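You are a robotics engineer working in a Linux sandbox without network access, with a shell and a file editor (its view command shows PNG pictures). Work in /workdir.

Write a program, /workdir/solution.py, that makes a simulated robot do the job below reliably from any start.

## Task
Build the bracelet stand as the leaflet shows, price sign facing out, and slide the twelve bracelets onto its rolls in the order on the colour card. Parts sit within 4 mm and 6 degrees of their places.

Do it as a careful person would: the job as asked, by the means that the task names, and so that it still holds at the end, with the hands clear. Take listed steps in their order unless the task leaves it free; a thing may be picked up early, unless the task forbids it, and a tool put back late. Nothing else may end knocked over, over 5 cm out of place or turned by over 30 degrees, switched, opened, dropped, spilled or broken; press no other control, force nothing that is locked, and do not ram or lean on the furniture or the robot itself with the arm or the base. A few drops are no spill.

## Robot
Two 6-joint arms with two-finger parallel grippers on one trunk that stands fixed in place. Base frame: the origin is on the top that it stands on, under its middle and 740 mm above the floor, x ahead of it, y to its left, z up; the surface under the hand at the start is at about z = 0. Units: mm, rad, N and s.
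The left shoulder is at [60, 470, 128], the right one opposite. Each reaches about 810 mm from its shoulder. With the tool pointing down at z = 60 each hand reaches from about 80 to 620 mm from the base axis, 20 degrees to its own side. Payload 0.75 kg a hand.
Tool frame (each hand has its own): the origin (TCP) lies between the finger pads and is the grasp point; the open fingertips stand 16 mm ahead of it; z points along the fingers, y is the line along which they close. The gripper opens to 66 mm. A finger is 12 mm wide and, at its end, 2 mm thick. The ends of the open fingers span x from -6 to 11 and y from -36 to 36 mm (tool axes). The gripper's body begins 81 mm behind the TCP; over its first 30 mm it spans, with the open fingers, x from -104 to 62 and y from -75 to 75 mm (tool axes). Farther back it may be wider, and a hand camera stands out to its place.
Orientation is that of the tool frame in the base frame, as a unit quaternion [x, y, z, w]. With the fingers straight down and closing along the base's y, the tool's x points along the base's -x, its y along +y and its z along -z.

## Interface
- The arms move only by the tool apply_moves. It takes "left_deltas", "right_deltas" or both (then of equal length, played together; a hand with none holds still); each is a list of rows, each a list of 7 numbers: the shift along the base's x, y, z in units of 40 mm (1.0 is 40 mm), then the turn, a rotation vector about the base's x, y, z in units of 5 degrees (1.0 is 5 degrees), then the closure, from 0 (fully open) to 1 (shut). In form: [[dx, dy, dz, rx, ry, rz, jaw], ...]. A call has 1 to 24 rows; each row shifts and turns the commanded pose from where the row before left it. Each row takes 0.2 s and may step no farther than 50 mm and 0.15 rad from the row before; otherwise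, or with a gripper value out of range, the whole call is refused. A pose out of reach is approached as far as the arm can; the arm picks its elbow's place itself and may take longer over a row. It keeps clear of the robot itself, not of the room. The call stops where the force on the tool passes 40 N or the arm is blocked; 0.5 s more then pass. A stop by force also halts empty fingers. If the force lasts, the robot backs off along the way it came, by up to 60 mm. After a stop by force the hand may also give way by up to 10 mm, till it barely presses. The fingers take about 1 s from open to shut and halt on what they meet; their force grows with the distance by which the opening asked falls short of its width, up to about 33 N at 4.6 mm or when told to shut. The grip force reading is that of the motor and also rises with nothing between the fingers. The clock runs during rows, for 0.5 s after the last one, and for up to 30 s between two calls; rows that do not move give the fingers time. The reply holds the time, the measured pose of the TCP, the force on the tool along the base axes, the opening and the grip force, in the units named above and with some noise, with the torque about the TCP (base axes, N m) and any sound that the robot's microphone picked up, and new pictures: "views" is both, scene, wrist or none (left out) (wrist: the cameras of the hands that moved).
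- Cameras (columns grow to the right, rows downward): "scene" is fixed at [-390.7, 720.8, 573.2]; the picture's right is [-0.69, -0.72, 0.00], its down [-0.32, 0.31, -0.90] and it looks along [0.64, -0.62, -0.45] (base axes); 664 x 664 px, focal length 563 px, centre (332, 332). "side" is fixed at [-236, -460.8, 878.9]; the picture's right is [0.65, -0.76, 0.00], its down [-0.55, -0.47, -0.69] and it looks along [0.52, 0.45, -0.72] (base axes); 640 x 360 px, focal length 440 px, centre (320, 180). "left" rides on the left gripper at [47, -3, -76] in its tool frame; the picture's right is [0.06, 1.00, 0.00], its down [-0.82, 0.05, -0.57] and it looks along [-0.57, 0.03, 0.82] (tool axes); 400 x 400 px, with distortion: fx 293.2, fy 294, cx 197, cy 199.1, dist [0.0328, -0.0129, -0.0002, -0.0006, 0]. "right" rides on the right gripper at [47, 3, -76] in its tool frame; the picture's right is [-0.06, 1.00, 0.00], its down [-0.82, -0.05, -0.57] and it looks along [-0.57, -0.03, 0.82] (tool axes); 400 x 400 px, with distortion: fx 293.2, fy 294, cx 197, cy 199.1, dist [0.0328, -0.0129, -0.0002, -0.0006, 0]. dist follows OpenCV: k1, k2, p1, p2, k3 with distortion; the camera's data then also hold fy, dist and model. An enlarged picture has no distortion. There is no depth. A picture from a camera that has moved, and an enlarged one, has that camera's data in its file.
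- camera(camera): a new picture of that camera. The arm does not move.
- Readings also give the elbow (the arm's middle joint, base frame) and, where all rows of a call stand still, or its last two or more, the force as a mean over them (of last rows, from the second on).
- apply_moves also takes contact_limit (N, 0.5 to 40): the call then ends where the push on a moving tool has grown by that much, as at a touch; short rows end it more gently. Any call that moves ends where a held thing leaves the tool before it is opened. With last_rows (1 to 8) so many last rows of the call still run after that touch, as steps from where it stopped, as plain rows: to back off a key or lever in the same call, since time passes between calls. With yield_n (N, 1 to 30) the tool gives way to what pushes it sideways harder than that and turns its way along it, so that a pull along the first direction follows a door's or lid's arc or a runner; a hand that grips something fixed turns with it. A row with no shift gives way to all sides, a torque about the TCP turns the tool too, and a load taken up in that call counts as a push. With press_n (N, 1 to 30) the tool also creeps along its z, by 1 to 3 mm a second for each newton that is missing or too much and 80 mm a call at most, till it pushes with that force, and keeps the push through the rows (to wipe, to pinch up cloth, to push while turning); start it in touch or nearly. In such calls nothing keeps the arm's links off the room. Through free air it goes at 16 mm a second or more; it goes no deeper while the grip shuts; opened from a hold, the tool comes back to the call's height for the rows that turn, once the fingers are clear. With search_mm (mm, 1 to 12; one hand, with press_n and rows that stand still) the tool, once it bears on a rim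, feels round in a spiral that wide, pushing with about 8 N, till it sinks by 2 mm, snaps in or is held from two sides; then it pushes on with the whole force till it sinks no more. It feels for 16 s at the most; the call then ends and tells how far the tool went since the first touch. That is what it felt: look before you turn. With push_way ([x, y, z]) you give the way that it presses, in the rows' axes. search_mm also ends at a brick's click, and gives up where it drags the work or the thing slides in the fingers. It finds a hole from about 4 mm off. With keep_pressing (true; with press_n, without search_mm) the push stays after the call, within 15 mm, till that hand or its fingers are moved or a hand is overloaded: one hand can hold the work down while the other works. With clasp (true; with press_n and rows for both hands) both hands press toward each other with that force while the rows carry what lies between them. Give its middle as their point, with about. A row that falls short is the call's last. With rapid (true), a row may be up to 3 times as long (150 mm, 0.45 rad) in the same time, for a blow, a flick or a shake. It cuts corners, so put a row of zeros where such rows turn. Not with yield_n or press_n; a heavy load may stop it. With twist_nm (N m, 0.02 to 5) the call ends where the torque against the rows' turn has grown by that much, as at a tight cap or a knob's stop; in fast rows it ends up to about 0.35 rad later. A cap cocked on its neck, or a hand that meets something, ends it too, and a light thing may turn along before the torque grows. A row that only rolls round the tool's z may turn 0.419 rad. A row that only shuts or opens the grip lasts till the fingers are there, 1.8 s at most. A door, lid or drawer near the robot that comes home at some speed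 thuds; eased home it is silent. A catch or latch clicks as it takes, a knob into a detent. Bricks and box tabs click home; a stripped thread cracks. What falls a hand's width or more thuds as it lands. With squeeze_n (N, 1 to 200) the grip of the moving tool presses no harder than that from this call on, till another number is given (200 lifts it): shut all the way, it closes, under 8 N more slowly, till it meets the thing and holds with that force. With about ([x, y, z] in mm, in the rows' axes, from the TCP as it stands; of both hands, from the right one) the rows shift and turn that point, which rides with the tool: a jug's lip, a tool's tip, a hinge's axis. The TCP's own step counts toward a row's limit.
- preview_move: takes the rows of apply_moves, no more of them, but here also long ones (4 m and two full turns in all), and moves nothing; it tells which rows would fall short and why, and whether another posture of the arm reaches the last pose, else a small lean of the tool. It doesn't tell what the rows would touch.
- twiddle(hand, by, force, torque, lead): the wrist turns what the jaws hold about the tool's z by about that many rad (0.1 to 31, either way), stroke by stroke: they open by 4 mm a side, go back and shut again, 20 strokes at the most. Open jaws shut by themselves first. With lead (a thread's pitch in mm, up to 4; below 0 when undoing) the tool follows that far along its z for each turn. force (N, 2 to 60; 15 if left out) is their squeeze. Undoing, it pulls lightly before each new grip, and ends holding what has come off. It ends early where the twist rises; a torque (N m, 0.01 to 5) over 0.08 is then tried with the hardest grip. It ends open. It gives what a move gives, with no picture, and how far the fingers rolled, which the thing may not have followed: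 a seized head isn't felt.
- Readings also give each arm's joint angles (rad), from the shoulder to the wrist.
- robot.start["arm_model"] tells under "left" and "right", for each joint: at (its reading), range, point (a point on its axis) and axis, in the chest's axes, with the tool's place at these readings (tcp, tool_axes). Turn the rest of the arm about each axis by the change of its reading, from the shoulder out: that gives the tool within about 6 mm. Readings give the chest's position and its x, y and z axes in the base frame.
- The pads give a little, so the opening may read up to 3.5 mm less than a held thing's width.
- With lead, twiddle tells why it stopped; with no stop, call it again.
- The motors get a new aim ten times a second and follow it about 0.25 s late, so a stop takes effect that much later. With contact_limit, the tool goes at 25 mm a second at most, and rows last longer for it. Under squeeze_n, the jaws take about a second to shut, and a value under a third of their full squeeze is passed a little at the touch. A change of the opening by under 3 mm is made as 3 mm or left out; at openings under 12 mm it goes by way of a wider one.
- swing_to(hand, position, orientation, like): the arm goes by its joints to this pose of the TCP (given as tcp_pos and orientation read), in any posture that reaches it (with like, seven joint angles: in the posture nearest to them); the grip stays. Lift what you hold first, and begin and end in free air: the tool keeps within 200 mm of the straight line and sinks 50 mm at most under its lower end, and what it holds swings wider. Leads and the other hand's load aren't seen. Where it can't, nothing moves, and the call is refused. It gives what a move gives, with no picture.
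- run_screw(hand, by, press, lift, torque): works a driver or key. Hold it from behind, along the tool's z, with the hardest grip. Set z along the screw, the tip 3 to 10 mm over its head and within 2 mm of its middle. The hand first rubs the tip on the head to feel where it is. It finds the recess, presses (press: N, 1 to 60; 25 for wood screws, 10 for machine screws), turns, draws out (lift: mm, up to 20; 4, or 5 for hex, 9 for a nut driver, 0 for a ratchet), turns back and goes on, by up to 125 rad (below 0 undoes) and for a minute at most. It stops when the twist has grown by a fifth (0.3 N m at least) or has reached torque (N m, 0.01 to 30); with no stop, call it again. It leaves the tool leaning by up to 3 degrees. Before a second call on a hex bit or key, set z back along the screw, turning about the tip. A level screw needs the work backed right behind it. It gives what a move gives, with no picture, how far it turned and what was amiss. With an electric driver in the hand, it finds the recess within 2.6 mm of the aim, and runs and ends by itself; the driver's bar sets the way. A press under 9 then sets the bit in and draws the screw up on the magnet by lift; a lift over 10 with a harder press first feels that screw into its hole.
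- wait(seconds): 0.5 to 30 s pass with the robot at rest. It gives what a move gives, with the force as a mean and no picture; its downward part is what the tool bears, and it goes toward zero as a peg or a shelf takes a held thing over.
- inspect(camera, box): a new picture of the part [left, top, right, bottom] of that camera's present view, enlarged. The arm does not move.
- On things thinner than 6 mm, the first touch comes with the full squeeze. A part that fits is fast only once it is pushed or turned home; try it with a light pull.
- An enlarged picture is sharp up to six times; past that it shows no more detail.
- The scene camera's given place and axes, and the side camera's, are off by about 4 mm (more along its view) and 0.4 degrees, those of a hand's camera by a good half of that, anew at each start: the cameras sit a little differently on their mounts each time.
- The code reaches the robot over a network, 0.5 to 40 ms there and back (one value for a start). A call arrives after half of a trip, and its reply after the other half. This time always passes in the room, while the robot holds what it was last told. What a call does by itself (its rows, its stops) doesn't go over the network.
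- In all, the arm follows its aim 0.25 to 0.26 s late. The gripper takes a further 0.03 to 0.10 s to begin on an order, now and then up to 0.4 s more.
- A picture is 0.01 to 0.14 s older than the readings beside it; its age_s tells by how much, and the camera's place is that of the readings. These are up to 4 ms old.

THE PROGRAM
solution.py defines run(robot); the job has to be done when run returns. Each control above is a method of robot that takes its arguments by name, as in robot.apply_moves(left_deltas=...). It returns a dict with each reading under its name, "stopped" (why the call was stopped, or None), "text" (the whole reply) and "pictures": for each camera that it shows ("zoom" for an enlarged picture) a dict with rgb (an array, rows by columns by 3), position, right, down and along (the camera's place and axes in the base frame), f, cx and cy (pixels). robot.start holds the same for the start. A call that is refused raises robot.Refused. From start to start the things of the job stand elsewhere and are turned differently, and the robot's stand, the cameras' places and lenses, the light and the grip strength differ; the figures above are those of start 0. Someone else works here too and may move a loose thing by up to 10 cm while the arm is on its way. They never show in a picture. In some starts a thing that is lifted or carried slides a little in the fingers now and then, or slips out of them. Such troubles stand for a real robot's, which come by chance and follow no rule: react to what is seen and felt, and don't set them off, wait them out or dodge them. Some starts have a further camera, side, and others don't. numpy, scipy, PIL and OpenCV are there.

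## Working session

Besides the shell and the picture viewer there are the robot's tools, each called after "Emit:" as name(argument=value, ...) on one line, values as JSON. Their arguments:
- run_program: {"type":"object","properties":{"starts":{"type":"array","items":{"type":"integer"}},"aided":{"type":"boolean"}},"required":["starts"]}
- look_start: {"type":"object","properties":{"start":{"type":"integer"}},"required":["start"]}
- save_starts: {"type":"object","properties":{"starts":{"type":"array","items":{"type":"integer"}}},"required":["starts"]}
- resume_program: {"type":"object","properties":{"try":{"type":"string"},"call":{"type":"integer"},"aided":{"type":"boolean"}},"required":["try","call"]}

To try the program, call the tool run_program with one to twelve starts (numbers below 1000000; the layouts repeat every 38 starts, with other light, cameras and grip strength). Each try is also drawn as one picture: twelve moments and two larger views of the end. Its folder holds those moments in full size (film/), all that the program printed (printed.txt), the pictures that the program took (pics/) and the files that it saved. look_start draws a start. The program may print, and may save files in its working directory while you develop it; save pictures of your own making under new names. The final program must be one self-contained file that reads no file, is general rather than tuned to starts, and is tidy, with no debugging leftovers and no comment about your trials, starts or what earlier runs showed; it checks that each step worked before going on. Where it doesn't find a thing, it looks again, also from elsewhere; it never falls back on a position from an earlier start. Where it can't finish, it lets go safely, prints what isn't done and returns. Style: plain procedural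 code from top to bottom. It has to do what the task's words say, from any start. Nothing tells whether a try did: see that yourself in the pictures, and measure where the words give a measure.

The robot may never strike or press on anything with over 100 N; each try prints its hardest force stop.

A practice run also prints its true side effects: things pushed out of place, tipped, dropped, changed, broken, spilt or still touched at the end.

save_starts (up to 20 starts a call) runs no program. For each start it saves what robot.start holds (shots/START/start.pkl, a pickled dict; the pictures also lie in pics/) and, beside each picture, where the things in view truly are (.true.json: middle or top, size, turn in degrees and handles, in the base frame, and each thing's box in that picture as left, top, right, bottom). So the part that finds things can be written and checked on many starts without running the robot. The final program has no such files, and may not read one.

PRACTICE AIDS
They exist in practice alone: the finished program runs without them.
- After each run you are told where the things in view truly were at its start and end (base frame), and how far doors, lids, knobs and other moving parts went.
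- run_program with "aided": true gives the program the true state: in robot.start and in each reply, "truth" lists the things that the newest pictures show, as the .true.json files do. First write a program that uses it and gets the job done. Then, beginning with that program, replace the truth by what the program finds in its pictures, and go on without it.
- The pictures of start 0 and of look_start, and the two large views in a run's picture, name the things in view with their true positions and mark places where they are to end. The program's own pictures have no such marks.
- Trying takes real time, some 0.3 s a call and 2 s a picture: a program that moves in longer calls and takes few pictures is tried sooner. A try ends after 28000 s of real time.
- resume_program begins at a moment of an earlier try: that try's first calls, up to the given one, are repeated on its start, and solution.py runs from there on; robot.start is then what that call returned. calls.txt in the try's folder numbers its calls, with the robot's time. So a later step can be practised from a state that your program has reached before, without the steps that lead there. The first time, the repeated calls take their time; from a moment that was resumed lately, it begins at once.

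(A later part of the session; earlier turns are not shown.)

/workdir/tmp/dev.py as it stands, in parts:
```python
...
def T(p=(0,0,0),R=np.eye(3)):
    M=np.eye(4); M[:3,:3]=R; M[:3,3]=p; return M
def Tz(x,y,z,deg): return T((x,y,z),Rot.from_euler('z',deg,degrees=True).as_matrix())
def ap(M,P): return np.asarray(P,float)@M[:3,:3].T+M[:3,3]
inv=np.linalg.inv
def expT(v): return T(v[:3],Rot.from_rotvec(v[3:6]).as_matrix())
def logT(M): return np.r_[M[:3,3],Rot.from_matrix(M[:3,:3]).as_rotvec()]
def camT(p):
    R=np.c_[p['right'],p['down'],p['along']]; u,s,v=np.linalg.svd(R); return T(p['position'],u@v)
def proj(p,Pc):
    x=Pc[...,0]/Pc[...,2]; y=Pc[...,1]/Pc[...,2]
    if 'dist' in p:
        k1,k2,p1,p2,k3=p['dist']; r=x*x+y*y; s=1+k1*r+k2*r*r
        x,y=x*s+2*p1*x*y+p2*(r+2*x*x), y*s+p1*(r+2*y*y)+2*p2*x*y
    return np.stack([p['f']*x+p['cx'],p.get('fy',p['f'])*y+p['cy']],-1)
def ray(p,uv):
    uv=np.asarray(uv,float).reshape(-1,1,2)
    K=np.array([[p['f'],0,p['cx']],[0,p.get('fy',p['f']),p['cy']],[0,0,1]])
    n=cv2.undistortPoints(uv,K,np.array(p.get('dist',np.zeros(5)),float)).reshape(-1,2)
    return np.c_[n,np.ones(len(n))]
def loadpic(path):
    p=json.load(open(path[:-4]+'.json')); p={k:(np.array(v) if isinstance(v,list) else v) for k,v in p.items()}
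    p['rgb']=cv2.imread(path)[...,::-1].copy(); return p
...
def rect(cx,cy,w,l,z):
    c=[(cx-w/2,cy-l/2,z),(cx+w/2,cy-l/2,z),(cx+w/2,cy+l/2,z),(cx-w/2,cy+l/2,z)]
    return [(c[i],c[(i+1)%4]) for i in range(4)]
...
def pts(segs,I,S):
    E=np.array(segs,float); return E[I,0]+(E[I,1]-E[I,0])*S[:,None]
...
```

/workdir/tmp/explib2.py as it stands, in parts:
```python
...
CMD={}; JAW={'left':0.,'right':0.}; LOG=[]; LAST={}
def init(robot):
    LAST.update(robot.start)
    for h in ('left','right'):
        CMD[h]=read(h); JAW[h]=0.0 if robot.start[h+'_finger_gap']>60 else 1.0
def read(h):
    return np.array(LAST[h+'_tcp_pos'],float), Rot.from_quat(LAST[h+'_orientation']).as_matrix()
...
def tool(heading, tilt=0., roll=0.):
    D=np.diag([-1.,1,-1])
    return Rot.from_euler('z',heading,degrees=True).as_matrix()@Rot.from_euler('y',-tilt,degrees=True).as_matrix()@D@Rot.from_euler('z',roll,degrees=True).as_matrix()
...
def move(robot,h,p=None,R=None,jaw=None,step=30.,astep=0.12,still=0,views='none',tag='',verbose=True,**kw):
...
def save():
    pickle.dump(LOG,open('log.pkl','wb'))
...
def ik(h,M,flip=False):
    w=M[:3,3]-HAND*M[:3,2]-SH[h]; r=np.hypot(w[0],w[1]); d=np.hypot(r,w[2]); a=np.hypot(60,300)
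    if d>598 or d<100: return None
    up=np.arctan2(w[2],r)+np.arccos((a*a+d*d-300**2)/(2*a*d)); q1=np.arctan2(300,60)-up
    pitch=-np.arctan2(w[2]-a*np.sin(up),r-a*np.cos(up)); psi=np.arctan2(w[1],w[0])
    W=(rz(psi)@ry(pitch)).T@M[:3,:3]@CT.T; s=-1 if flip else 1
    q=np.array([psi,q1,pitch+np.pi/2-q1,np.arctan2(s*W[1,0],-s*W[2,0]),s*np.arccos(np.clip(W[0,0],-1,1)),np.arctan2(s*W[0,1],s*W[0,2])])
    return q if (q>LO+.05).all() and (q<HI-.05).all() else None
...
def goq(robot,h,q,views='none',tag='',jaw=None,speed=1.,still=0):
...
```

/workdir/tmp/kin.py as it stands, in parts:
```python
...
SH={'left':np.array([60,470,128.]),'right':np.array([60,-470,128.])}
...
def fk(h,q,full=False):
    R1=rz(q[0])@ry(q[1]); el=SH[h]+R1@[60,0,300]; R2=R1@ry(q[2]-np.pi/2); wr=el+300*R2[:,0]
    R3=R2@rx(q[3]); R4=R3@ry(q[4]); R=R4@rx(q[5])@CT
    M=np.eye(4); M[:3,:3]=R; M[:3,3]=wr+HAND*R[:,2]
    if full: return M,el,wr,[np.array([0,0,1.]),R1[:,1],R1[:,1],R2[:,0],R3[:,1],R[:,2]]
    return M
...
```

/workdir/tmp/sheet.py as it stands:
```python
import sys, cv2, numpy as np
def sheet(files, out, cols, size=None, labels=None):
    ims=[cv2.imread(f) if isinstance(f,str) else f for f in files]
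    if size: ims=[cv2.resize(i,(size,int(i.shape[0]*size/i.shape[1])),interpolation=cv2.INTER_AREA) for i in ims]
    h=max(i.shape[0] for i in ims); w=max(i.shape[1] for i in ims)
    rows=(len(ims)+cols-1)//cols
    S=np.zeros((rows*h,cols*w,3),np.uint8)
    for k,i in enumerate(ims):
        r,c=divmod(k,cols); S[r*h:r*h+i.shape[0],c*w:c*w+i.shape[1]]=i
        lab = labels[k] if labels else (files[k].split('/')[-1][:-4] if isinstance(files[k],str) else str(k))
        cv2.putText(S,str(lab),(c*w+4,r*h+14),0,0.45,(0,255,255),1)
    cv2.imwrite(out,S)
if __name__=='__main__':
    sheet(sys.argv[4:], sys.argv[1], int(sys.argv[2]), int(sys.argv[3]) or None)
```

View /workdir/tmp/a.png

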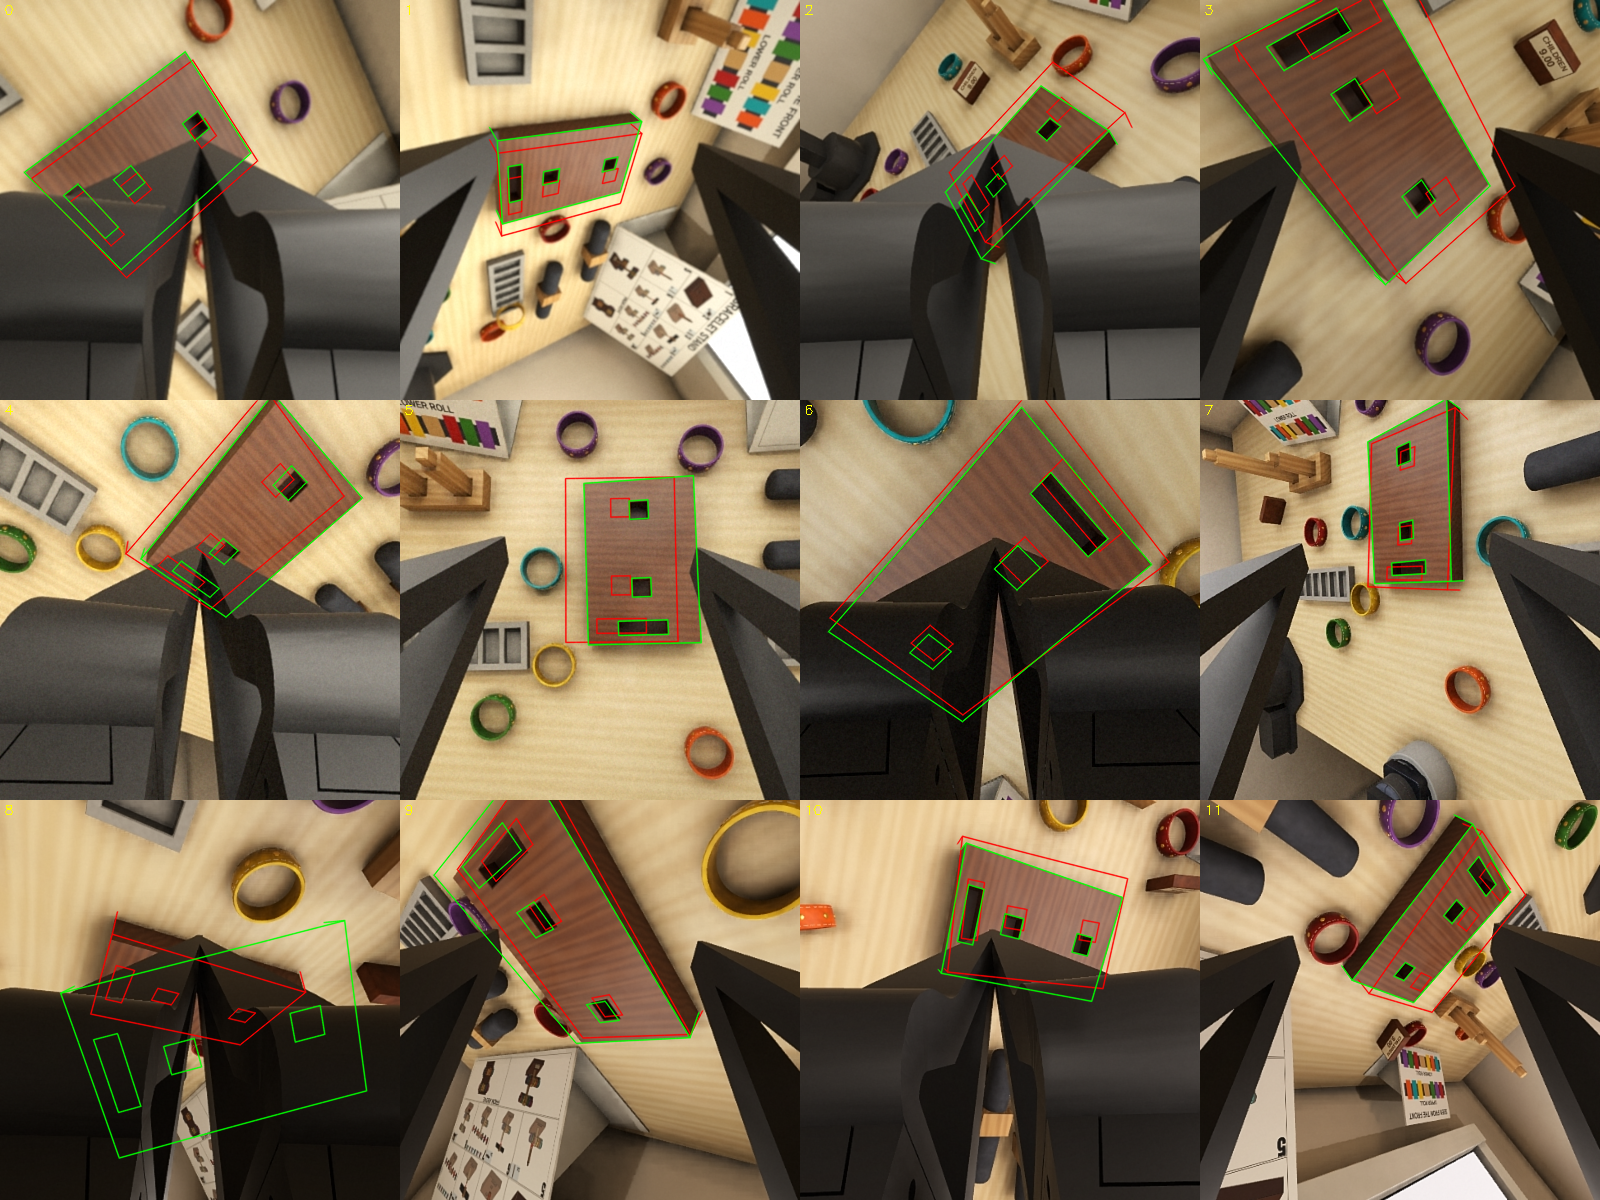

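```bash
cd /workdir/tmp; cat > m4.py <<'EOF'
from dev import *
exec(open('kin.py').read())
D=[o for o in pickle.load(open('calib.pkl','rb')) if o['inl']>.8 and o['gap']>50 and len(o['info']['I'])>80]
print(len(D))
# geometry refinement
def basesegs_g(o,g):
    s=o['info']['segs'][:-12]
    return s+rect(0,g[2],g[0],g[1],30)+rect(0,g[4],g[3],g[3],30)+rect(0,g[5],g[3],g[3],30)
def fg(g): return np.concatenate([((proj(o['p'],ap(o['M'],pts(basesegs_g(o,g),o['info']['I'],o['info']['S'])))-o['info']['tgt'])*o['info']['n']).sum(1) for o in D])
print('geom',least_squares(fg,[62,18,-85,24,-34,66.],loss='cauchy',f_scale=.4).x)
CAM={h:inv(np.mean([0],0)*0+np.eye(4)) for h in SH}
for h in SH:
    v=np.mean([logT(inv(o['tool'])@o['cam']) for o in D if o['h']==h],0); CAM[h]=expT(v); print(h,v[:3],v[3:].round(5).tolist())
def feats(h,q):
    M,el,wr,ax=fk(h,q,True); g=np.array([0,0,-1.]); org=[SH[h],SH[h],el,el,wr,wr]
    hand=M[:3,3]+M[:3,:3]@[-10,0,-115]
    ms=[(1,(SH[h]+el)/2,.8),(2,(el+wr)/2,.75),(5,hand,.85)]
    return np.array([sum(m*9.81*np.cross(c-org[j],g)@ax[j]/1000 for k,c,m in ms if k>=j) for j in range(6)])
for o in D:
    o['tau']=feats(o['h'],o['q'])
    i=o['info']; P=pts(i['segs'],i['I'],i['S']); C=o['B']@inv(o['M']); o['C']=C
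    f=lambda v:((proj(o['p'],ap(inv(C@expT(v))@o['B'],P))-i['tgt'])*i['n']).sum(1)
    J=np.array([(f(np.eye(6)[k]*1e-4)-f(np.zeros(6)))/1e-4 for k in range(6)]).T
    cov=inv(J.T@J)*1.0**2+np.diag([.3]*3+[.001]*3)**2
    o['W']=np.linalg.cholesky(inv(cov)).T
for run in ('004_start1','004_start14','004_start13'):
  for h in SH:
    d=[o for o in D if o['run']==run and o['h']==h]
    def pred(x,o): return Tz(x[18],x[19],0,0)@fk(h,o['q']+x[:6]+x[6:12]*o['tau'])@CAM[h]@expT(x[12:18])
    def f(x):
        Bc=lambda o:o['B']@Tz(0,0,0,x[20])@inv(o['B'])
        return np.concatenate([o['W']@logT(inv(Bc(o)@o['C'])@pred(x,o)) for o in d]+[x[:6]/.05,x[6:12]/.05,x[12:15]/2,x[15:18]/.004,x[18:21]/.3])
    r=least_squares(f,np.zeros(21),loss='soft_l1',x_scale='jac'); x=r.x
    E=np.array([logT(inv(o['C']@inv(CAM[h]))@pred(x,o)@inv(CAM[h]))*[1,1,1,57.3,57.3,57.3] for o in d])
    print(run,h,len(d),'chi',np.sqrt(np.mean(r.fun**2)).round(2),'off',np.degrees(x[:6]),'comp',np.degrees(x[7:12]),'cam',x[12:15],np.degrees(x[15:18]))
    print('     rms',np.sqrt((E**2).mean(0)))
    for o in d: o['x']=x
pickle.dump(D,open('calib2.pkl','wb'))
EOF
python3 m4.py
```

```text
81
geom [ 61.74  17.67 -84.78  23.51 -34.66  65.35]
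left [ 46.83  -2.8  -75.06] [-0.48991, -0.46186, 1.45909]
right [ 46.85   2.8  -75.33] [-0.46855, -0.49781, 1.57433]
004_start1 left 12 chi 0.83 off [-0.56 -0.85 -0.13  0.22 -1.35 -0.25] comp [ 0.06  0.11  0.64 -0.06 -0.4 ] cam [-0.11 -0.53 -1.61] [-0.11 -0.02 -0.02]
     rms [1.2  0.95 0.97 0.23 0.24 0.09]
004_start1 right 11 chi 1.34 off [-0.54 -1.51  1.56  3.12 -2.34 -0.28] comp [ 0.1  -0.2   0.62  0.47  1.4 ] cam [ 0.23  0.4  -1.98] [-0.15  0.49  0.18]
     rms [1.52 1.7  1.05 0.34 0.3  0.19]
004_start14 left 10 chi 0.81 off [ 0.22  0.84 -0.9   0.89  2.33  3.23] comp [-0.06  0.04 -0.15 -0.2  -0.23] cam [-0.48 -2.54 -4.13] [-0.23 -0.08 -0.03]
     rms [1.62 1.67 1.4  0.34 0.35 0.39]
004_start14 right 16 chi 0.86 off [-1.61 -0.52 -0.38  3.91  1.01  0.73] comp [ 0.04  0.13 -0.04 -0.24  0.52] cam [ 0.3   0.37 -5.68] [-0.09  0.12  0.08]
     rms [1.58 1.74 0.96 0.31 0.36 0.32]
004_start13 left 15 chi 1.07 off [-0.55  0.18  0.11  1.47  0.37 -0.31] comp [-0.02 -0.11  0.11  0.22 -0.36] cam [ 0.17 -0.26  0.53] [-0.3   0.05  0.03]
     rms [2.02 2.83 1.28 0.3  0.29 0.32]
004_start13 right 17 chi 0.72 off [-0.52 -0.91  0.7   1.96 -1.15 -5.05] comp [ 0.06  0.01  0.08  0.05 -0.32] cam [ 0.75  1.78 -0.74] [0.07 0.14 0.06]
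     rms [0.52 0.99 0.45 0.14 0.07 0.09]
```

```bash
cd /workdir/tmp; cat > m5.py <<'EOF'
from dev import *
exec(open('kin.py').read())
A=pickle.load(open('calib.pkl','rb')); D=pickle.load(open('calib2.pkl','rb'))
for o in D:
    k=[i for i,a in enumerate(A) if np.allclose(a['q'],o['q'])][0]
    prev=A[k-1]['q'] if k%26 else np.array([0,-.6,1.3,0,1.3,0])
    o['dir']=np.tanh((o['q']-prev)/.03)
CAM={'left':expT(np.array([46.83,-2.8,-75.06,-0.48991, -0.46186, 1.45909])),'right':expT(np.array([46.85,2.8,-75.33,-0.46855, -0.49781, 1.57433]))}
groups=sorted({(o['run'],o['h']) for o in D}); runs=sorted({o['run'] for o in D})
def solve(featf,label):
    nf=featf(D[0]).shape[0]
    def pred(x,o):
        g=groups.index((o['run'],o['h'])); y=x[g*12:g*12+12]; c=x[81:].reshape(nf,6)
        return fk(o['h'],o['q']+y[:6]+(c*featf(o)).sum(0))@CAM[o['h']]@expT(y[6:])
    def meas(x,o):
        b=x[72+3*runs.index(o['run']):][:3]; return o['B']@Tz(b[0],b[1],0,b[2])@inv(o['B'])@o['C']
    def f(x):
        return np.concatenate([o['W']@logT(inv(meas(x,o))@pred(x,o)) for o in D]+[x[:72]/np.tile([.05]*6+[2]*3+[.004]*3,6),x[72:81]/.3,x[81:]/.05])
    r=least_squares(f,np.zeros(81+6*nf),loss='soft_l1',x_scale='jac',max_nfev=12); x=r.x
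    E=np.array([logT(inv(meas(x,o)@inv(CAM[o['h']]))@pred(x,o)@inv(CAM[o['h']]))*[1,1,1,57.3,57.3,57.3] for o in D])
    print(label,'cost',round(r.cost),'med',np.median(abs(E),0)*1.48); print(np.degrees(x[81:].reshape(nf,6)))
    return x
solve(lambda o:np.zeros((1,6)),'none')
solve(lambda o:np.array([o['tau']]),'tau')
solve(lambda o:np.array([o['tau'],o['dir']]),'tau+dir')
x=solve(lambda o:np.array([o['tau'],o['dir']*(abs(o['tau'])<.15),np.tanh(o['tau']/.1)]),'tau+dir+sign')
print(x[:72].reshape(6,12)*([57.3]*6+[1]*3+[57.3]*3))
EOF
time python3 m5.py
```

```text
none cost 648 med [1.98 1.94 1.15 0.41 0.4  0.14]
[[0. 0. 0. 0. 0. 0.]]
tau cost 628 med [2.17 2.17 1.23 0.4  0.5  0.16]
[[ 0.    0.   -0.02 -0.05 -0.16 -1.26]]
tau+dir cost 536 med [2.05 1.68 1.15 0.36 0.38 0.17]
[[ 0.   -0.01 -0.02 -0.01 -0.01 -1.42]
 [ 0.06  0.06  0.01  0.04  0.07 -0.02]]
tau+dir+sign cost 426 med [1.72 1.69 1.17 0.36 0.39 0.16]
[[ 0.    0.01 -0.01 -0.23 -0.3   0.24]
 [ 0.03 -0.   -0.    0.04  0.07 -0.03]
 [-0.   -0.13 -0.06  0.09  0.08 -0.03]]
[[-0.44 -0.01 -0.05  0.21 -1.07 -0.03 -0.34  0.06 -2.42 -0.28  0.09  0.04]
 [-0.27 -0.07 -0.13  2.72 -1.67 -0.17  2.06 -3.43 -4.47 -0.76  0.37  0.44]
 [-0.34  0.07  0.06  1.42  0.24 -0.01  0.01  0.38 -0.29 -0.24  0.18  0.17]
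 [-0.3   0.02  0.01  1.47 -0.72 -2.96  0.31  1.24 -1.06 -0.24  1.03 -1.  ]
 [ 0.2  -0.23  0.34  0.9   2.02  2.49 -0.42 -1.04 -3.12  0.08 -0.48  0.77]
 [-1.28 -0.22  0.08  3.93  0.96  0.47  0.73 -0.13 -4.96 -0.06 -0.2   0.11]]
real	0m30.606s
user	0m35.141s
sys	0m0.064s
```

```bash
cd /workdir; cat >> tmp/explib2.py <<'EOF'
import builtins
OUT=open('out.txt','w')
def print(*a): builtins.print(*a,file=OUT,flush=True)
def lookq(h,target,dist,az,el):
    """tool pose whose camera looks at target from azimuth az (direction of view), elevation el"""
    R=tool(az,90-el-25); ax=R@np.array([-.4226,0,.9063]); cam=np.array(target,float)-dist*ax
    return ik(h,T(cam-R@[47,0,-76],R))
def zoom(robot,cam,P,size,tag=''):
    p=LASTPIC[cam]; d=np.array(P,float)-p['position']; z=d@p['along']
    u,v=p['cx']+p['f']*(d@p['right'])/z,p['cy']+p['f']*(d@p['down'])/z; s=size/2*p['f']/z
    H,W=p['rgb'].shape[:2]
    return note(robot.inspect(camera=cam,box=[int(max(0,u-s)),int(max(0,v-s)),int(min(W,u+s)),int(min(H,v+s))]),tag)
LASTPIC={}
_note=note
def note(r,tag):
    LASTPIC.update(r.get('pictures') or {}); return _note(r,tag)
EOF
cat tmp/explib2.py > solution.py; cat >> solution.py <<'EOF'
def run(robot):
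    init(robot); note(robot.start,'start')
    PARK=np.array([0,-.6,1.3,0,1.3,0])
    for h in SH: move(robot,h,CMD[h][0]+[-30,0,50],verbose=False)
    for h in SH: goq(robot,h,PARK)
    note(robot.camera(camera='scene'),'park'); note(robot.camera(camera='side'),'park')
    zoom(robot,'scene',[432,392,95],230,'posts'); zoom(robot,'scene',[443,362,100],110,'tenon')
    zoom(robot,'scene',[395,-150,21],210,'roll'); zoom(robot,'side',[395,-150,21],210,'roll')
    zoom(robot,'scene',[104,121,10],100,'ring'); zoom(robot,'side',[520,270,20],120,'sign')
    zoom(robot,'scene',[620,-250,130],560,'leaflet'); zoom(robot,'side',[620,-250,130],560,'leaflet')
    # gripper seen from the scene camera
    for roll in (0,90,180):
        goq(robot,'left',ik('left',T([200,230,200],tool(-44,0,roll-90))),tag='grip')
        zoom(robot,'scene',[200,230,310],330,'gripper')
    goq(robot,'left',PARK)
    for h,P,d,az,el in (('left',[540,270,20],250,-40,60),('left',[255,398,10],170,-20,80),('left',[215,240,10],250,-60,80),('right',[395,-150,21],230,5,80),('right',[395,-150,21],200,45,50),('right',[290,-180,10],250,50,80)):
        q=lookq(h,P,d,az,el)
        if q is None: print('no ik',P); continue
        if h=='right' and az==5: goq(robot,'left',PARK)
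        goq(robot,h,q,views='wrist',tag='look'); zoom(robot,h,P,130,'lookzoom')
    save()
EOF
```

```text
(no output)
```

Emit:
run_program(starts=[0], aided=true)

```text
start 0: the program ran to its end; ended at 40 s after 34 calls; force stops 0; side effects: none; picture: runs/005_start0/film.png
truly, at the start (base frame, mm): weighted stand base middle [547.0, 102.0, 15.0], turned 96.0 degrees; short oak post middle [443.0, 362.0, 57.0], turned -71.0 degrees; velvet roll middle [395.0, -150.0, 21.0], turned -90.0 degrees; studded bracelet middle [540.0, 421.0, 10.0], turned -75.0 degrees; studded bracelet middle [104.0, 121.0, 10.0], turned -16.0 degrees; studded bracelet middle [362.0, 84.0, 10.0], turned -116.0 degrees; studded bracelet middle [153.0, 4.0, 10.0], turned 39.0 degrees; studded bracelet middle [396.0, -26.0, 10.0], turned 106.0 degrees; studded bracelet middle [142.0, -96.0, 10.0], turned -134.0 degrees; tall oak post middle [421.0, 422.0, 95.0], turned -71.0 degrees; velvet roll middle [477.0, -220.0, 21.0], turned -102.0 degrees; studded bracelet middle [284.0, 483.0, 10.0], turned 23.0 degrees; studded bracelet middle [341.0, 188.0, 10.0], turned 167.0 degrees; studded bracelet middle [255.0, 398.0, 10.0], turned -154.0 degrees; studded bracelet middle [382.0, -313.0, 10.0], turned -17.0 degrees; studded bracelet middle [254.0, -341.0, 10.0], turned 165.0 degrees
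truly, at the end (base frame, mm): weighted stand base middle [547.0, 102.0, 15.0], turned 96.0 degrees; short oak post middle [443.0, 362.0, 57.0], turned -71.0 degrees; velvet roll middle [395.0, -150.0, 21.0], turned -90.0 degrees; studded bracelet middle [540.0, 421.0, 10.0], turned -75.0 degrees; studded bracelet middle [104.0, 121.0, 10.0], turned -16.0 degrees; studded bracelet middle [362.0, 84.0, 10.0], turned -116.0 degrees; studded bracelet middle [153.0, 4.0, 10.0], turned 39.0 degrees; studded bracelet middle [396.0, -26.0, 10.0], turned 106.0 degrees; studded bracelet middle [142.0, -96.0, 10.0], turned -134.0 degrees; tall oak post middle [421.0, 422.0, 95.0], turned -71.0 degrees; velvet roll middle [477.0, -220.0, 21.0], turned -102.0 degrees; studded bracelet middle [284.0, 483.0, 10.0], turned 23.0 degrees; studded bracelet middle [341.0, 188.0, 10.0], turned 167.0 degrees; studded bracelet middle [255.0, 398.0, 10.0], turned -154.0 degrees; studded bracelet middle [382.0, -313.0, 10.0], turned -17.0 degrees; studded bracelet middle [254.0, -341.0, 10.0], turned 165.0 degrees
```

```bash
cd /workdir/runs/005_start0; cat out.txt; cd pics; ls *.png | tr '\n' ' '; Z=($(ls *zoom.png)); python3 ../../../tmp/sheet.py ../../../tmp/a.png 3 0 ${Z[8]} ${Z[9]} ${Z[10]} ${Z[0]} ${Z[1]} ${Z[2]};  python3 ../../../tmp/sheet.py ../../../tmp/b.png 4 0 ${Z[@]:11}
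```

```text
000_left.png 000_right.png 000_scene.png 000_side.png 006_scene.png 007_side.png 008_zoom.png 009_zoom.png 010_zoom.png 011_zoom.png 012_zoom.png 013_zoom.png 014_zoom.png 015_zoom.png 017_zoom.png 020_zoom.png 022_zoom.png 025_left.png 026_zoom.png 027_left.png 029_zoom.png 030_left.png 031_zoom.png 034_right.png 035_zoom.png 036_right.png 038_zoom.png 039_right.png 040_zoom.png 
```

View /workdir/tmp/a.png

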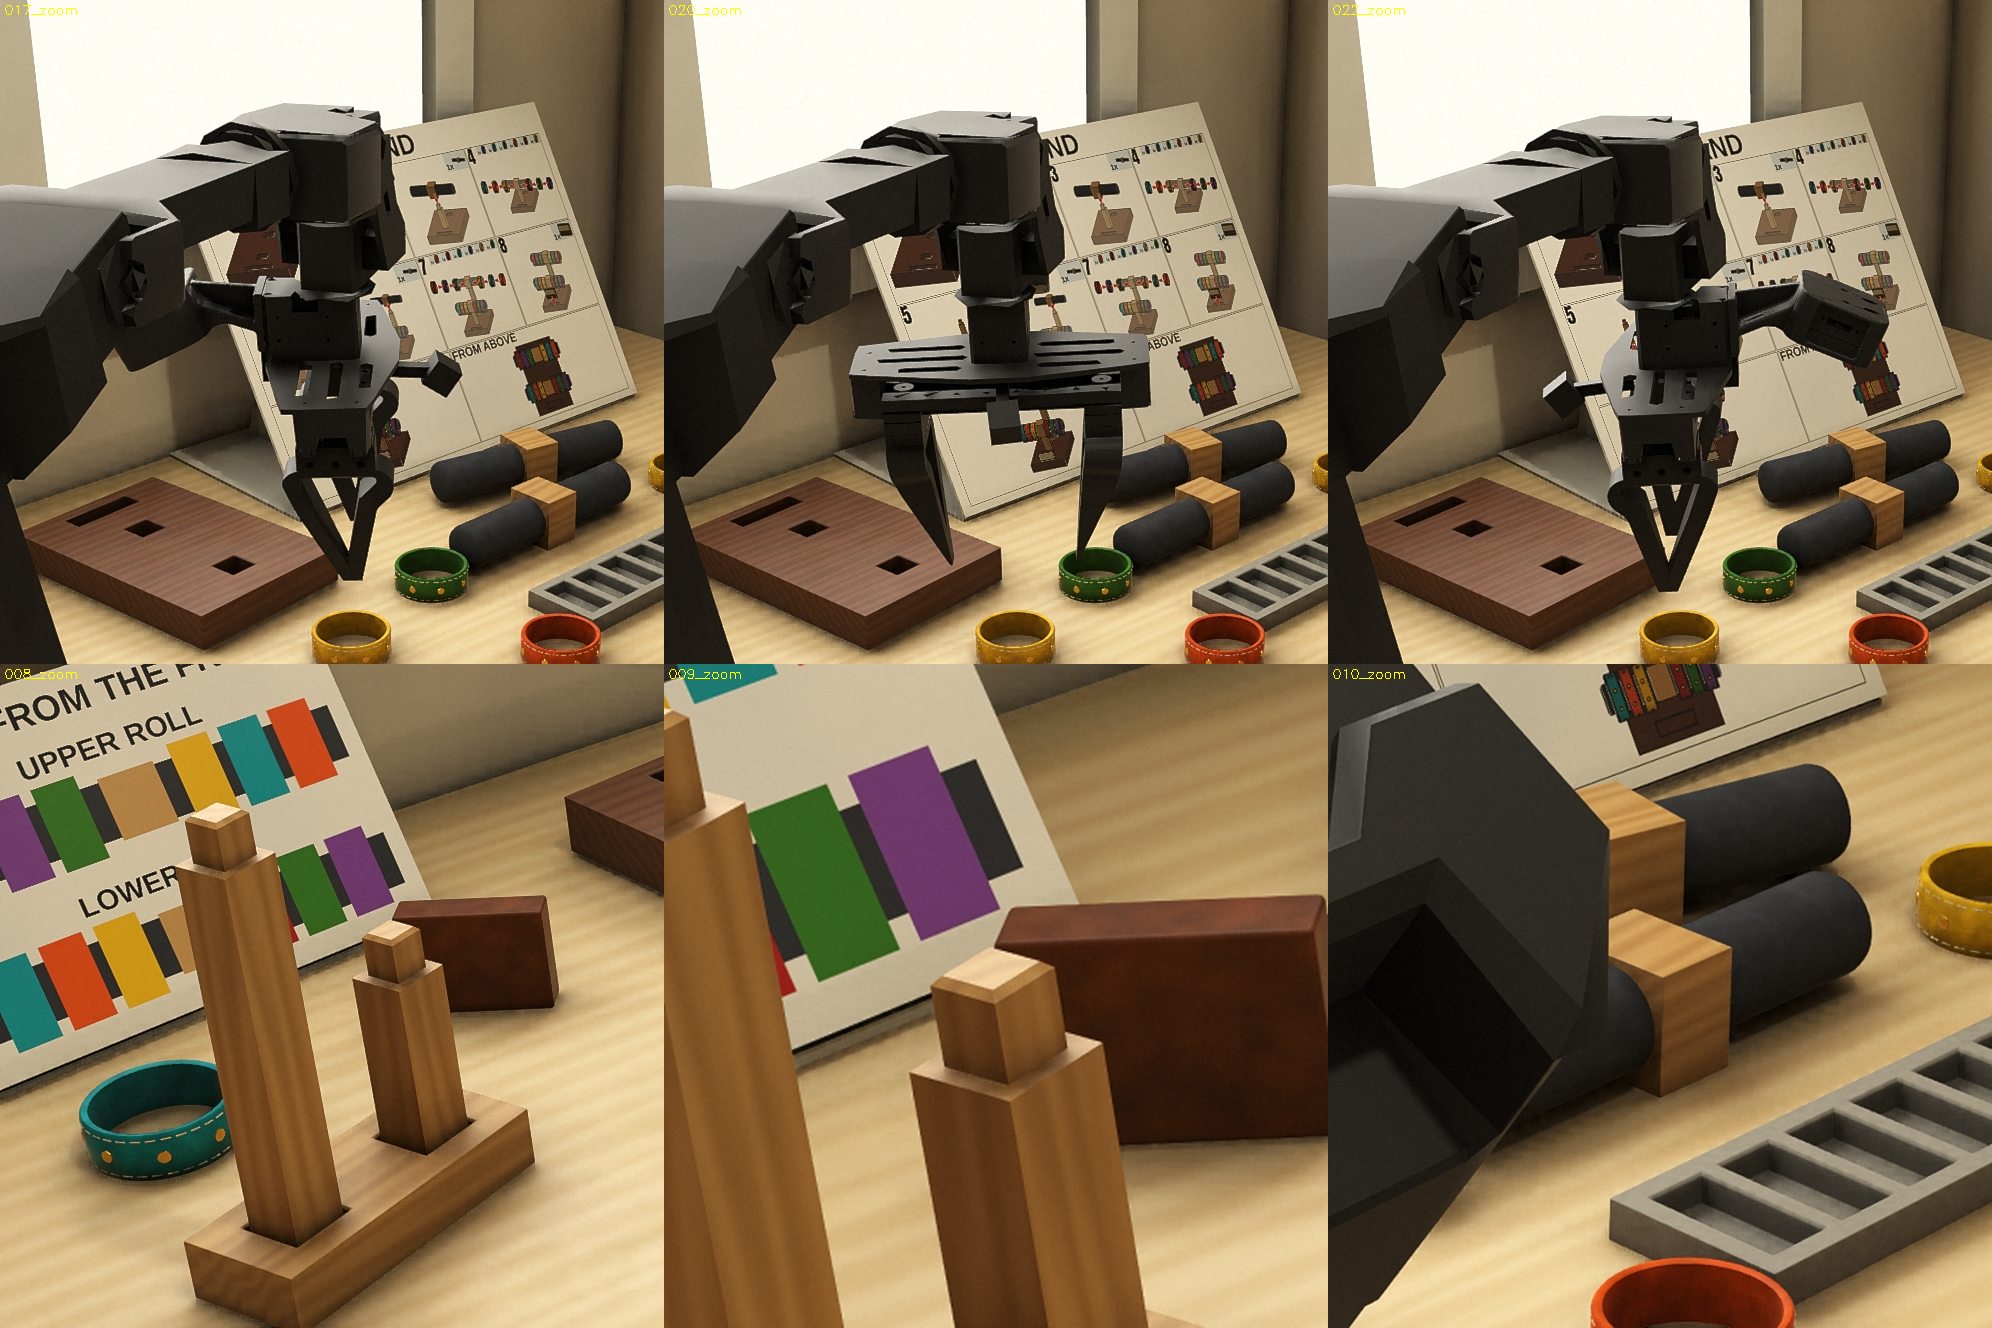

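View /workdir/tmp/b.png

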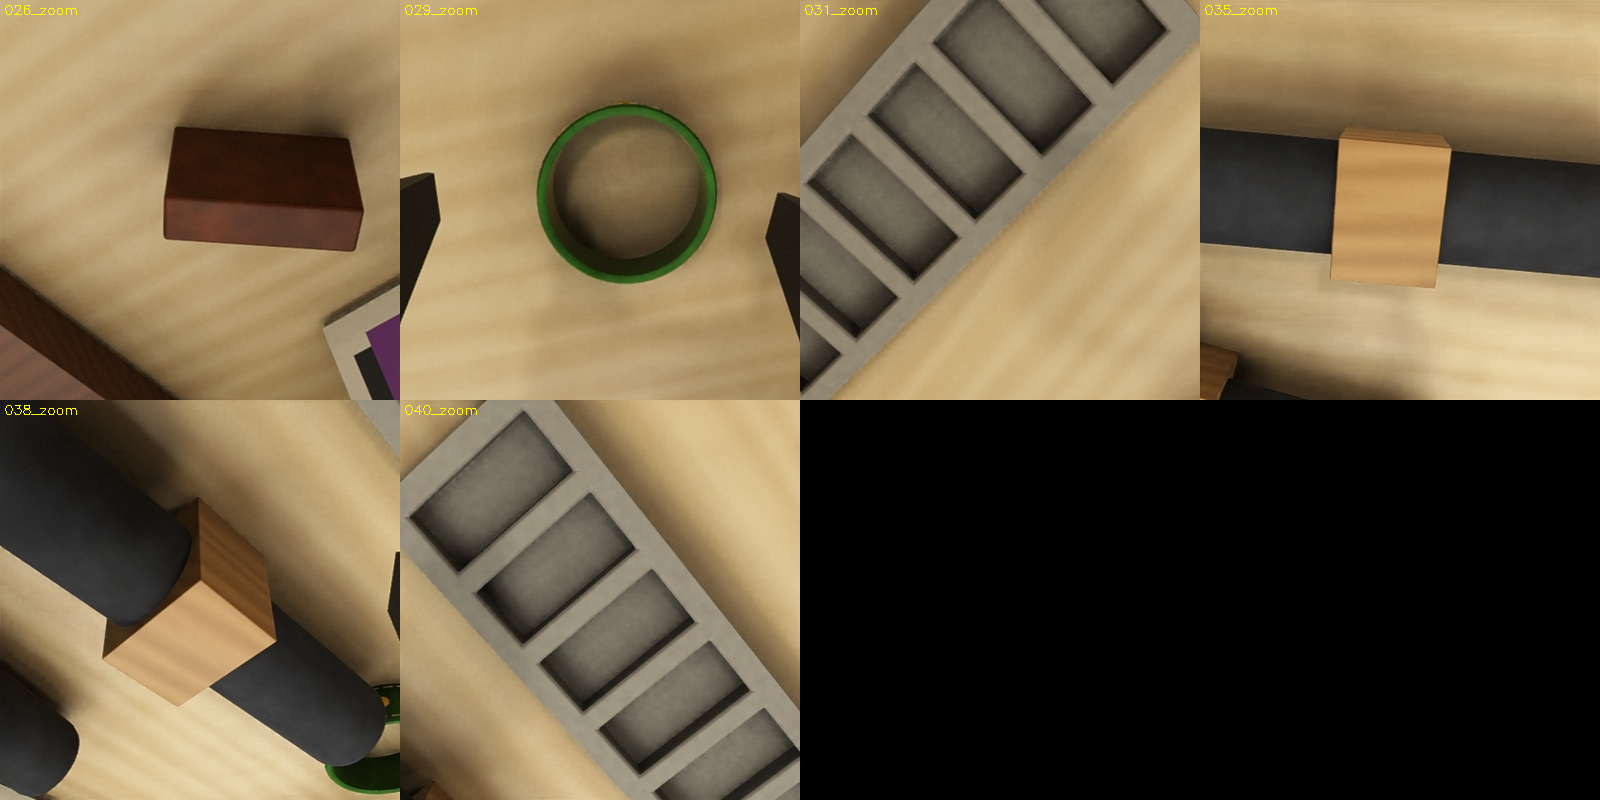

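```bash
cd /workdir/tmp; cat > m6.py <<'EOF'
from dev import *
P=lambda n:loadpic(f'../runs/005_start0/pics/{n}.png')
def solve(p,obs,x0,B,label,free=6):
    M0=inv(camT(p))@B
    def f(x):
        pp=obs(x[6:]); M=M0@expT(x[:6])
        return np.r_[(proj(p,ap(M,[a for a,b in pp]))-[b for a,b in pp]).ravel(),x[:3]/10,x[3:6]/(.01 if free<6 else .1)]
    r=least_squares(f,np.r_[np.zeros(6),x0]); print(label,r.x[6:],'pose',r.x[:3],np.degrees(r.x[3:6]),'rms',r.fun.std().round(2))
# posts: local frame at tall post, yaw -71: local x toward the short post (64 mm)
def o(g):
    tw,hs,ch,x0,x1,w,h,hw=g; t=tw/2; c=t-ch
    L=[((-11,-11,183-hs),(223,880)),((11,-11,183-hs),(276,854)),((-11,11,183-hs),(176,863)),
       ((-t,-t,183-hs),(222,870)),((t,-t,183-hs),(257,849)),((-t,-t,183-ch),(214,831)),((t,-t,183-ch),(249,811)),((-t,t,183-ch),(185,819)),
       ((53,-11,108-hs),(397,990)),((75,-11,108-hs),(442,963)),((53,11,108-hs),(353,978)),((64-t,-t,108-ch),(392,947)),((64+t,-t,108-ch),(420,930)),((64-t,t,108-ch),(362,937)),
       ((x0,-w/2,h),(292,1279)),((x0,w/2,h),(184,1243)),((x1,-w/2,h),(528,1109)),((x1,-w/2,0),(535,1161)),((x0,w/2,0),(196,1298)),
       ((-hw/2,-hw/2,h),(299,1247)),((-hw/2,hw/2,h),(241,1227)),((hw/2,-hw/2,h),(350,1211)),((64-hw/2,-hw/2,h),(428,1155)),((64+hw/2,-hw/2,h),(474,1123)),((64-hw/2,hw/2,h),(374,1138))]
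    return [(a,(b[0],b[1]-664)) for a,b in L]
solve(P('008_zoom'),o,[14,16,2,-25,90,44,20,24],Tz(421,422,0,-71),'tenon w,h,chamfer, holder x0,x1,w,h,hole',3)
def o(g):
    l,=g; return [((-l/2,21,42),(103,259)),((l/2,21,42),(177,305)),((l/2,-21,42),(276,240)),((-l/2,-21,42),(200,180)),((-l/2,-21,0),(198,97)),((l/2,-21,0),(264,155))]
solve(P('038_zoom'),lambda g:[((-a[0],a[1],a[2]),b) for a,b in o(g)],[32],Tz(395,-150,0,-90),'block len')
def o(g):
    l,d=g; return [((l/2,-21,42),(139,138)),((-l/2,-21,42),(251,149)),((-l/2,21,42),(235,288)),((l/2,21,42),(130,278)),((l/2,-21,0),(144,126))]
solve(P('035_zoom'),o,[32,0],Tz(395,-150,0,-90),'block len')
print('roll dia', (245-128)/(278-138)*42*(230/209), 'ring inner/outer',(708-547)/(717-537)*55)
p=P('026_zoom'); W=camT(p)
def o(g):
    w,t,h=g; return [((-w/2,-t/2,h),(164,198)),((w/2,-t/2,h),(364,211)),((w/2,t/2,h),(355,252)),((-w/2,t/2,h),(163,239)),((-w/2,-t/2,0),(174,126)),((w/2,-t/2,0),(349,138))]
for yaw in (40,50): solve(p,lambda g:o([60,*g]),[16,40],Tz(540,270,0,yaw),'sign t,h (w=60)')
for n,c,y in (('040_zoom',(290,-180),-90),):
    p=P(n); W=camT(p)
    for uv in ([9,117],[123,9],[172,71],[59,172],[77,193],[190,92],[236,149],[124,243],[140,263],[0,82],[85,0],[155,0],[0,154]):
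        r=W[:3,:3]@ray(p,uv)[0]; print(W[:3,3]+r*(14-W[2,3])/r[2],end=' ')
print()
for n in ('014_zoom','015_zoom'): print({k:v for k,v in P(n).items() if k!='rgb'})
sheet([f'../runs/005_start0/pics/{n}.png' for n in ('014_zoom','015_zoom','006_scene')],'a.png',3)
EOF
python3 m6.py
```

```text
tenon w,h,chamfer, holder x0,x1,w,h,hole [ 14.12  16.77   1.75 -27.72  92.09  49.54  23.34  25.35] pose [ 2.65  4.84 -3.9 ] [-0.21  0.08  0.53] rms 1.23
block len [31.6] pose [1.95 3.31 0.41] [-0.79  1.25 -3.43] rms 0.39
block len [32.47  0.  ] pose [ 4.94  1.13 -1.13] [ 0.19 -1.87 -3.79] rms 0.38
roll dia 38.62679425837321 ring inner/outer 49.19444444444445
sign t,h (w=60) [-14.94  45.25] pose [18.45  7.76 -7.73] [ 2.61 -0.74 10.4 ] rms 0.65
sign t,h (w=60) [-14.94  45.31] pose [19.54  4.42 -7.78] [ 2.5  -1.    0.45] rms 0.52
[ 314.52 -239.96   14.  ] [ 267.2  -237.24   14.  ] [ 268.89 -214.87   14.  ] [ 315.74 -217.88   14.  ] [ 316.47 -209.41   14.  ] [ 269.17 -206.73   14.  ] [ 270.61 -184.52   14.  ] [ 317.29 -187.67   14.  ] [ 318.29 -179.33   14.  ] [ 308.78 -248.69   14.  ] [ 273.5  -246.66   14.  ] [ 258.68 -232.46   14.  ] [ 324.96 -234.45   14.  ] 
{'position': array([-390.7,  720.8,  573.2]), 'right': array([-0.69, -0.72,  0.  ]), 'down': array([-0.32,  0.31, -0.9 ]), 'along': array([ 0.64, -0.62, -0.45]), 'f': 1715.5, 'cx': 338.1, 'cy': 603.1, 'age_s': 0.054}
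{'position': array([-236. , -460.8,  878.9]), 'right': array([ 0.65, -0.76,  0.  ]), 'down': array([-0.55, -0.47, -0.69]), 'along': array([ 0.52,  0.45, -0.72]), 'f': 698.3, 'cx': 132.5, 'cy': 212.5, 'age_s': 0.033}
```

View /workdir/tmp/a.png

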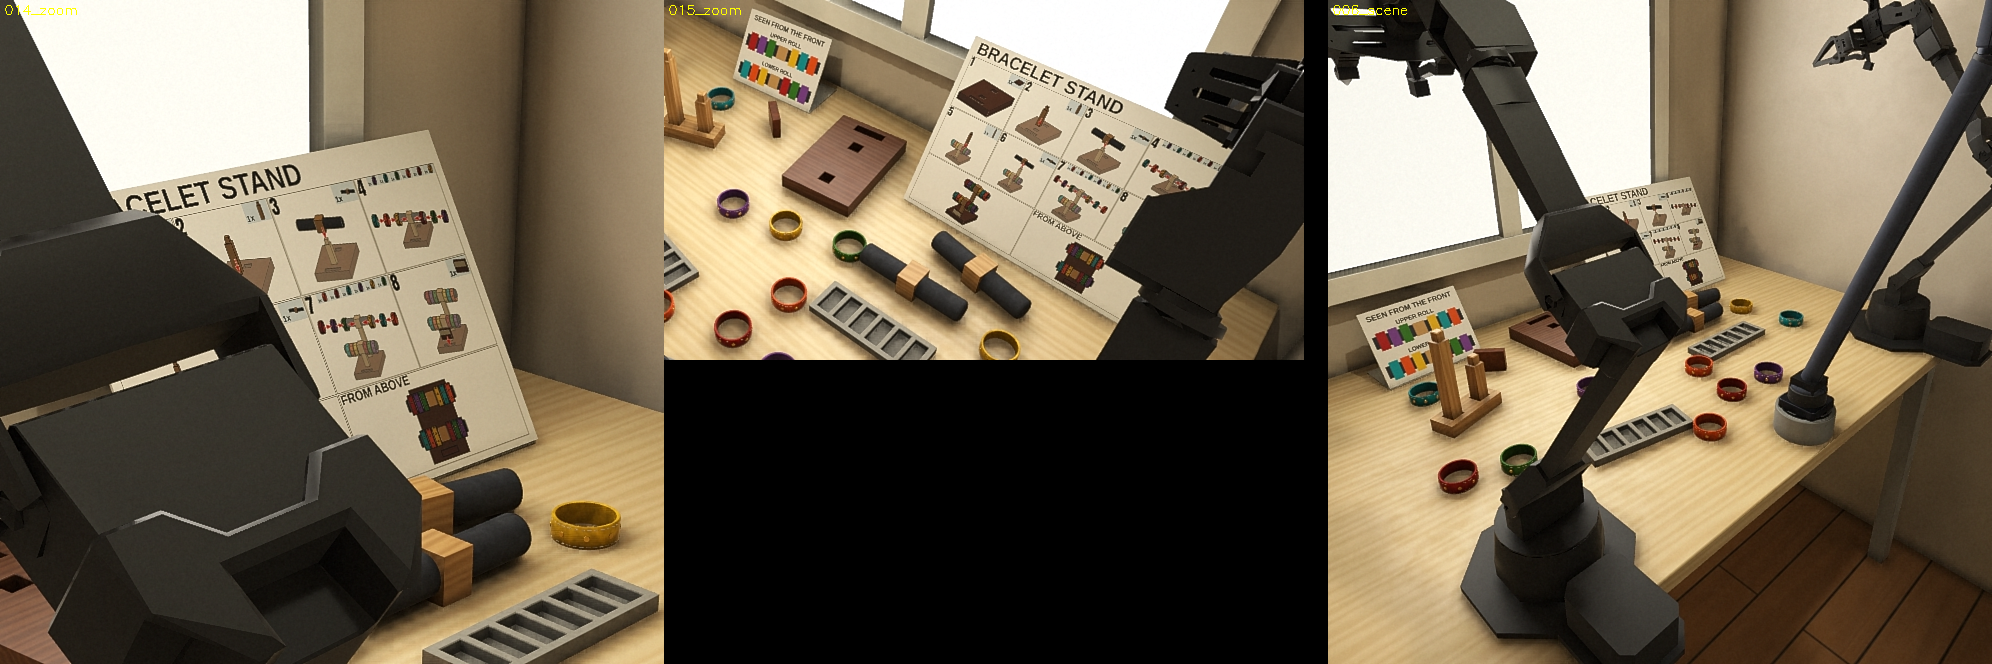

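```bash
cd /workdir/tmp; cat > m7.py <<'EOF'
from dev import *
P=lambda n:loadpic(f'../runs/{n}.png')
def tri(*obs):
    A=0;b=0
    for p,uv in obs:
        W=camT(p); r=W[:3,:3]@ray(p,uv)[0]; r/=np.linalg.norm(r); N=np.eye(3)-np.outer(r,r); A=A+N; b=b+N@W[:3,3]
    return np.linalg.solve(A,b)
def onz(p,uv,z=0):
    W=camT(p); r=W[:3,:3]@ray(p,uv)[0]; return W[:3,3]+r*(z-W[2,3])/r[2]
a,b,c=P('005_start0/pics/014_zoom'),P('005_start0/pics/015_zoom'),P('005_start0/pics/006_scene')
d,e,f=P('002_start0/pics/001_zoom'),P('002_start0/pics/002_zoom'),P('002_start0/pics/004_zoom')
print('leaf TL',tri((d,(19,152)),(b,(312,36))),'TR',tri((a,(429,130)),(e,(574,144))),'BL',tri((d,(190,597)),(b,(241,199))),'BR',tri((a,(537,440)),(e,(445,350))),'foot',onz(d,(16,514)))
print('card TL',tri((f,(32,177)),(b,(89,8))),'TR',tri((f,(412,61)),(b,(167,38))),'BL',tri((f,(163,461)),(b,(69,79))),'BR',onz(b,(146,112),2),'foot',onz(f,(75,398)))
g=P('005_start0/pics/008_zoom')
print('sign',[tri((g,u),(b,v)) for u,v in ()], onz(g,(553,343)),onz(g,(559,332)))
H=cv2.getPerspectiveTransform(np.float32([(32,177),(412,61),(520,307),(163,461)]),np.float32([(0,0),(800,0),(800,600),(0,600)]))
cv2.imwrite('a.png',cv2.warpPerspective(f['rgb'][...,::-1],H,(800,600)))
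print('sill',tri((c,(172,229)),(b,(222,47))))
print('rack',[onz(P('002_start0/pics/005_zoom'),u,14) for u in ((432,367),(595,292),(656,317),(489,399))],onz(P('005_start0/pics/010_zoom'),(281,538),14),onz(P('005_start0/pics/010_zoom'),(283,573),0))
print('pole',onz(c,(1804-1328,425)),[onz(c,u) for u in ((133,595),(165,637),(243,637))])
# leaflet from above
q=cv2.imread('../runs/003_start1/pics/074_zoom.png')
H=cv2.getPerspectiveTransform(np.float32([(877-664,885-664),(1081-664,848-664),(1040-664,1122-664),(843-664,1158-664)]),np.float32([(120,10),(680,10),(680,850),(120,850)]))
sheet([cv2.imread('a.png'),cv2.warpPerspective(q,H,(800,860),flags=cv2.INTER_CUBIC)],'a.png',2)
EOF
python3 m7.py
```

```text
leaf TL [709.44 -29.53 257.82] TR [ 701.51 -451.5   258.75] BL [556.98 -30.89  -2.13] BR [ 552.07 -449.88   -3.58] foot [747.81 -28.4    0.  ]
card TL [693.83 463.57 128.61] TR [705.72 265.75 131.43] BL [616.52 457.    -1.48] BR [628.87 252.19   2.  ] foot [714.46 466.46   0.  ]
sign [] [525.58 264.6    0.  ] [531.87 258.11   0.  ]
sill [695.74 132.81 205.  ]
rack [array([324.22, -51.06,  14.  ]), array([ 321.51, -238.04,   14.  ]), array([ 260.2, -236.3,   14. ]), array([263.23, -45.1 ,  14.  ])] [322.57 -48.91  14.  ] [325.11 -52.88   0.  ]
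pole [ 8.04 -7.6   0.  ] [array([ 99.85, 572.82,   0.  ]), array([ 25.62, 572.5 ,   0.  ]), array([-33.64, 511.16,   0.  ])]
```

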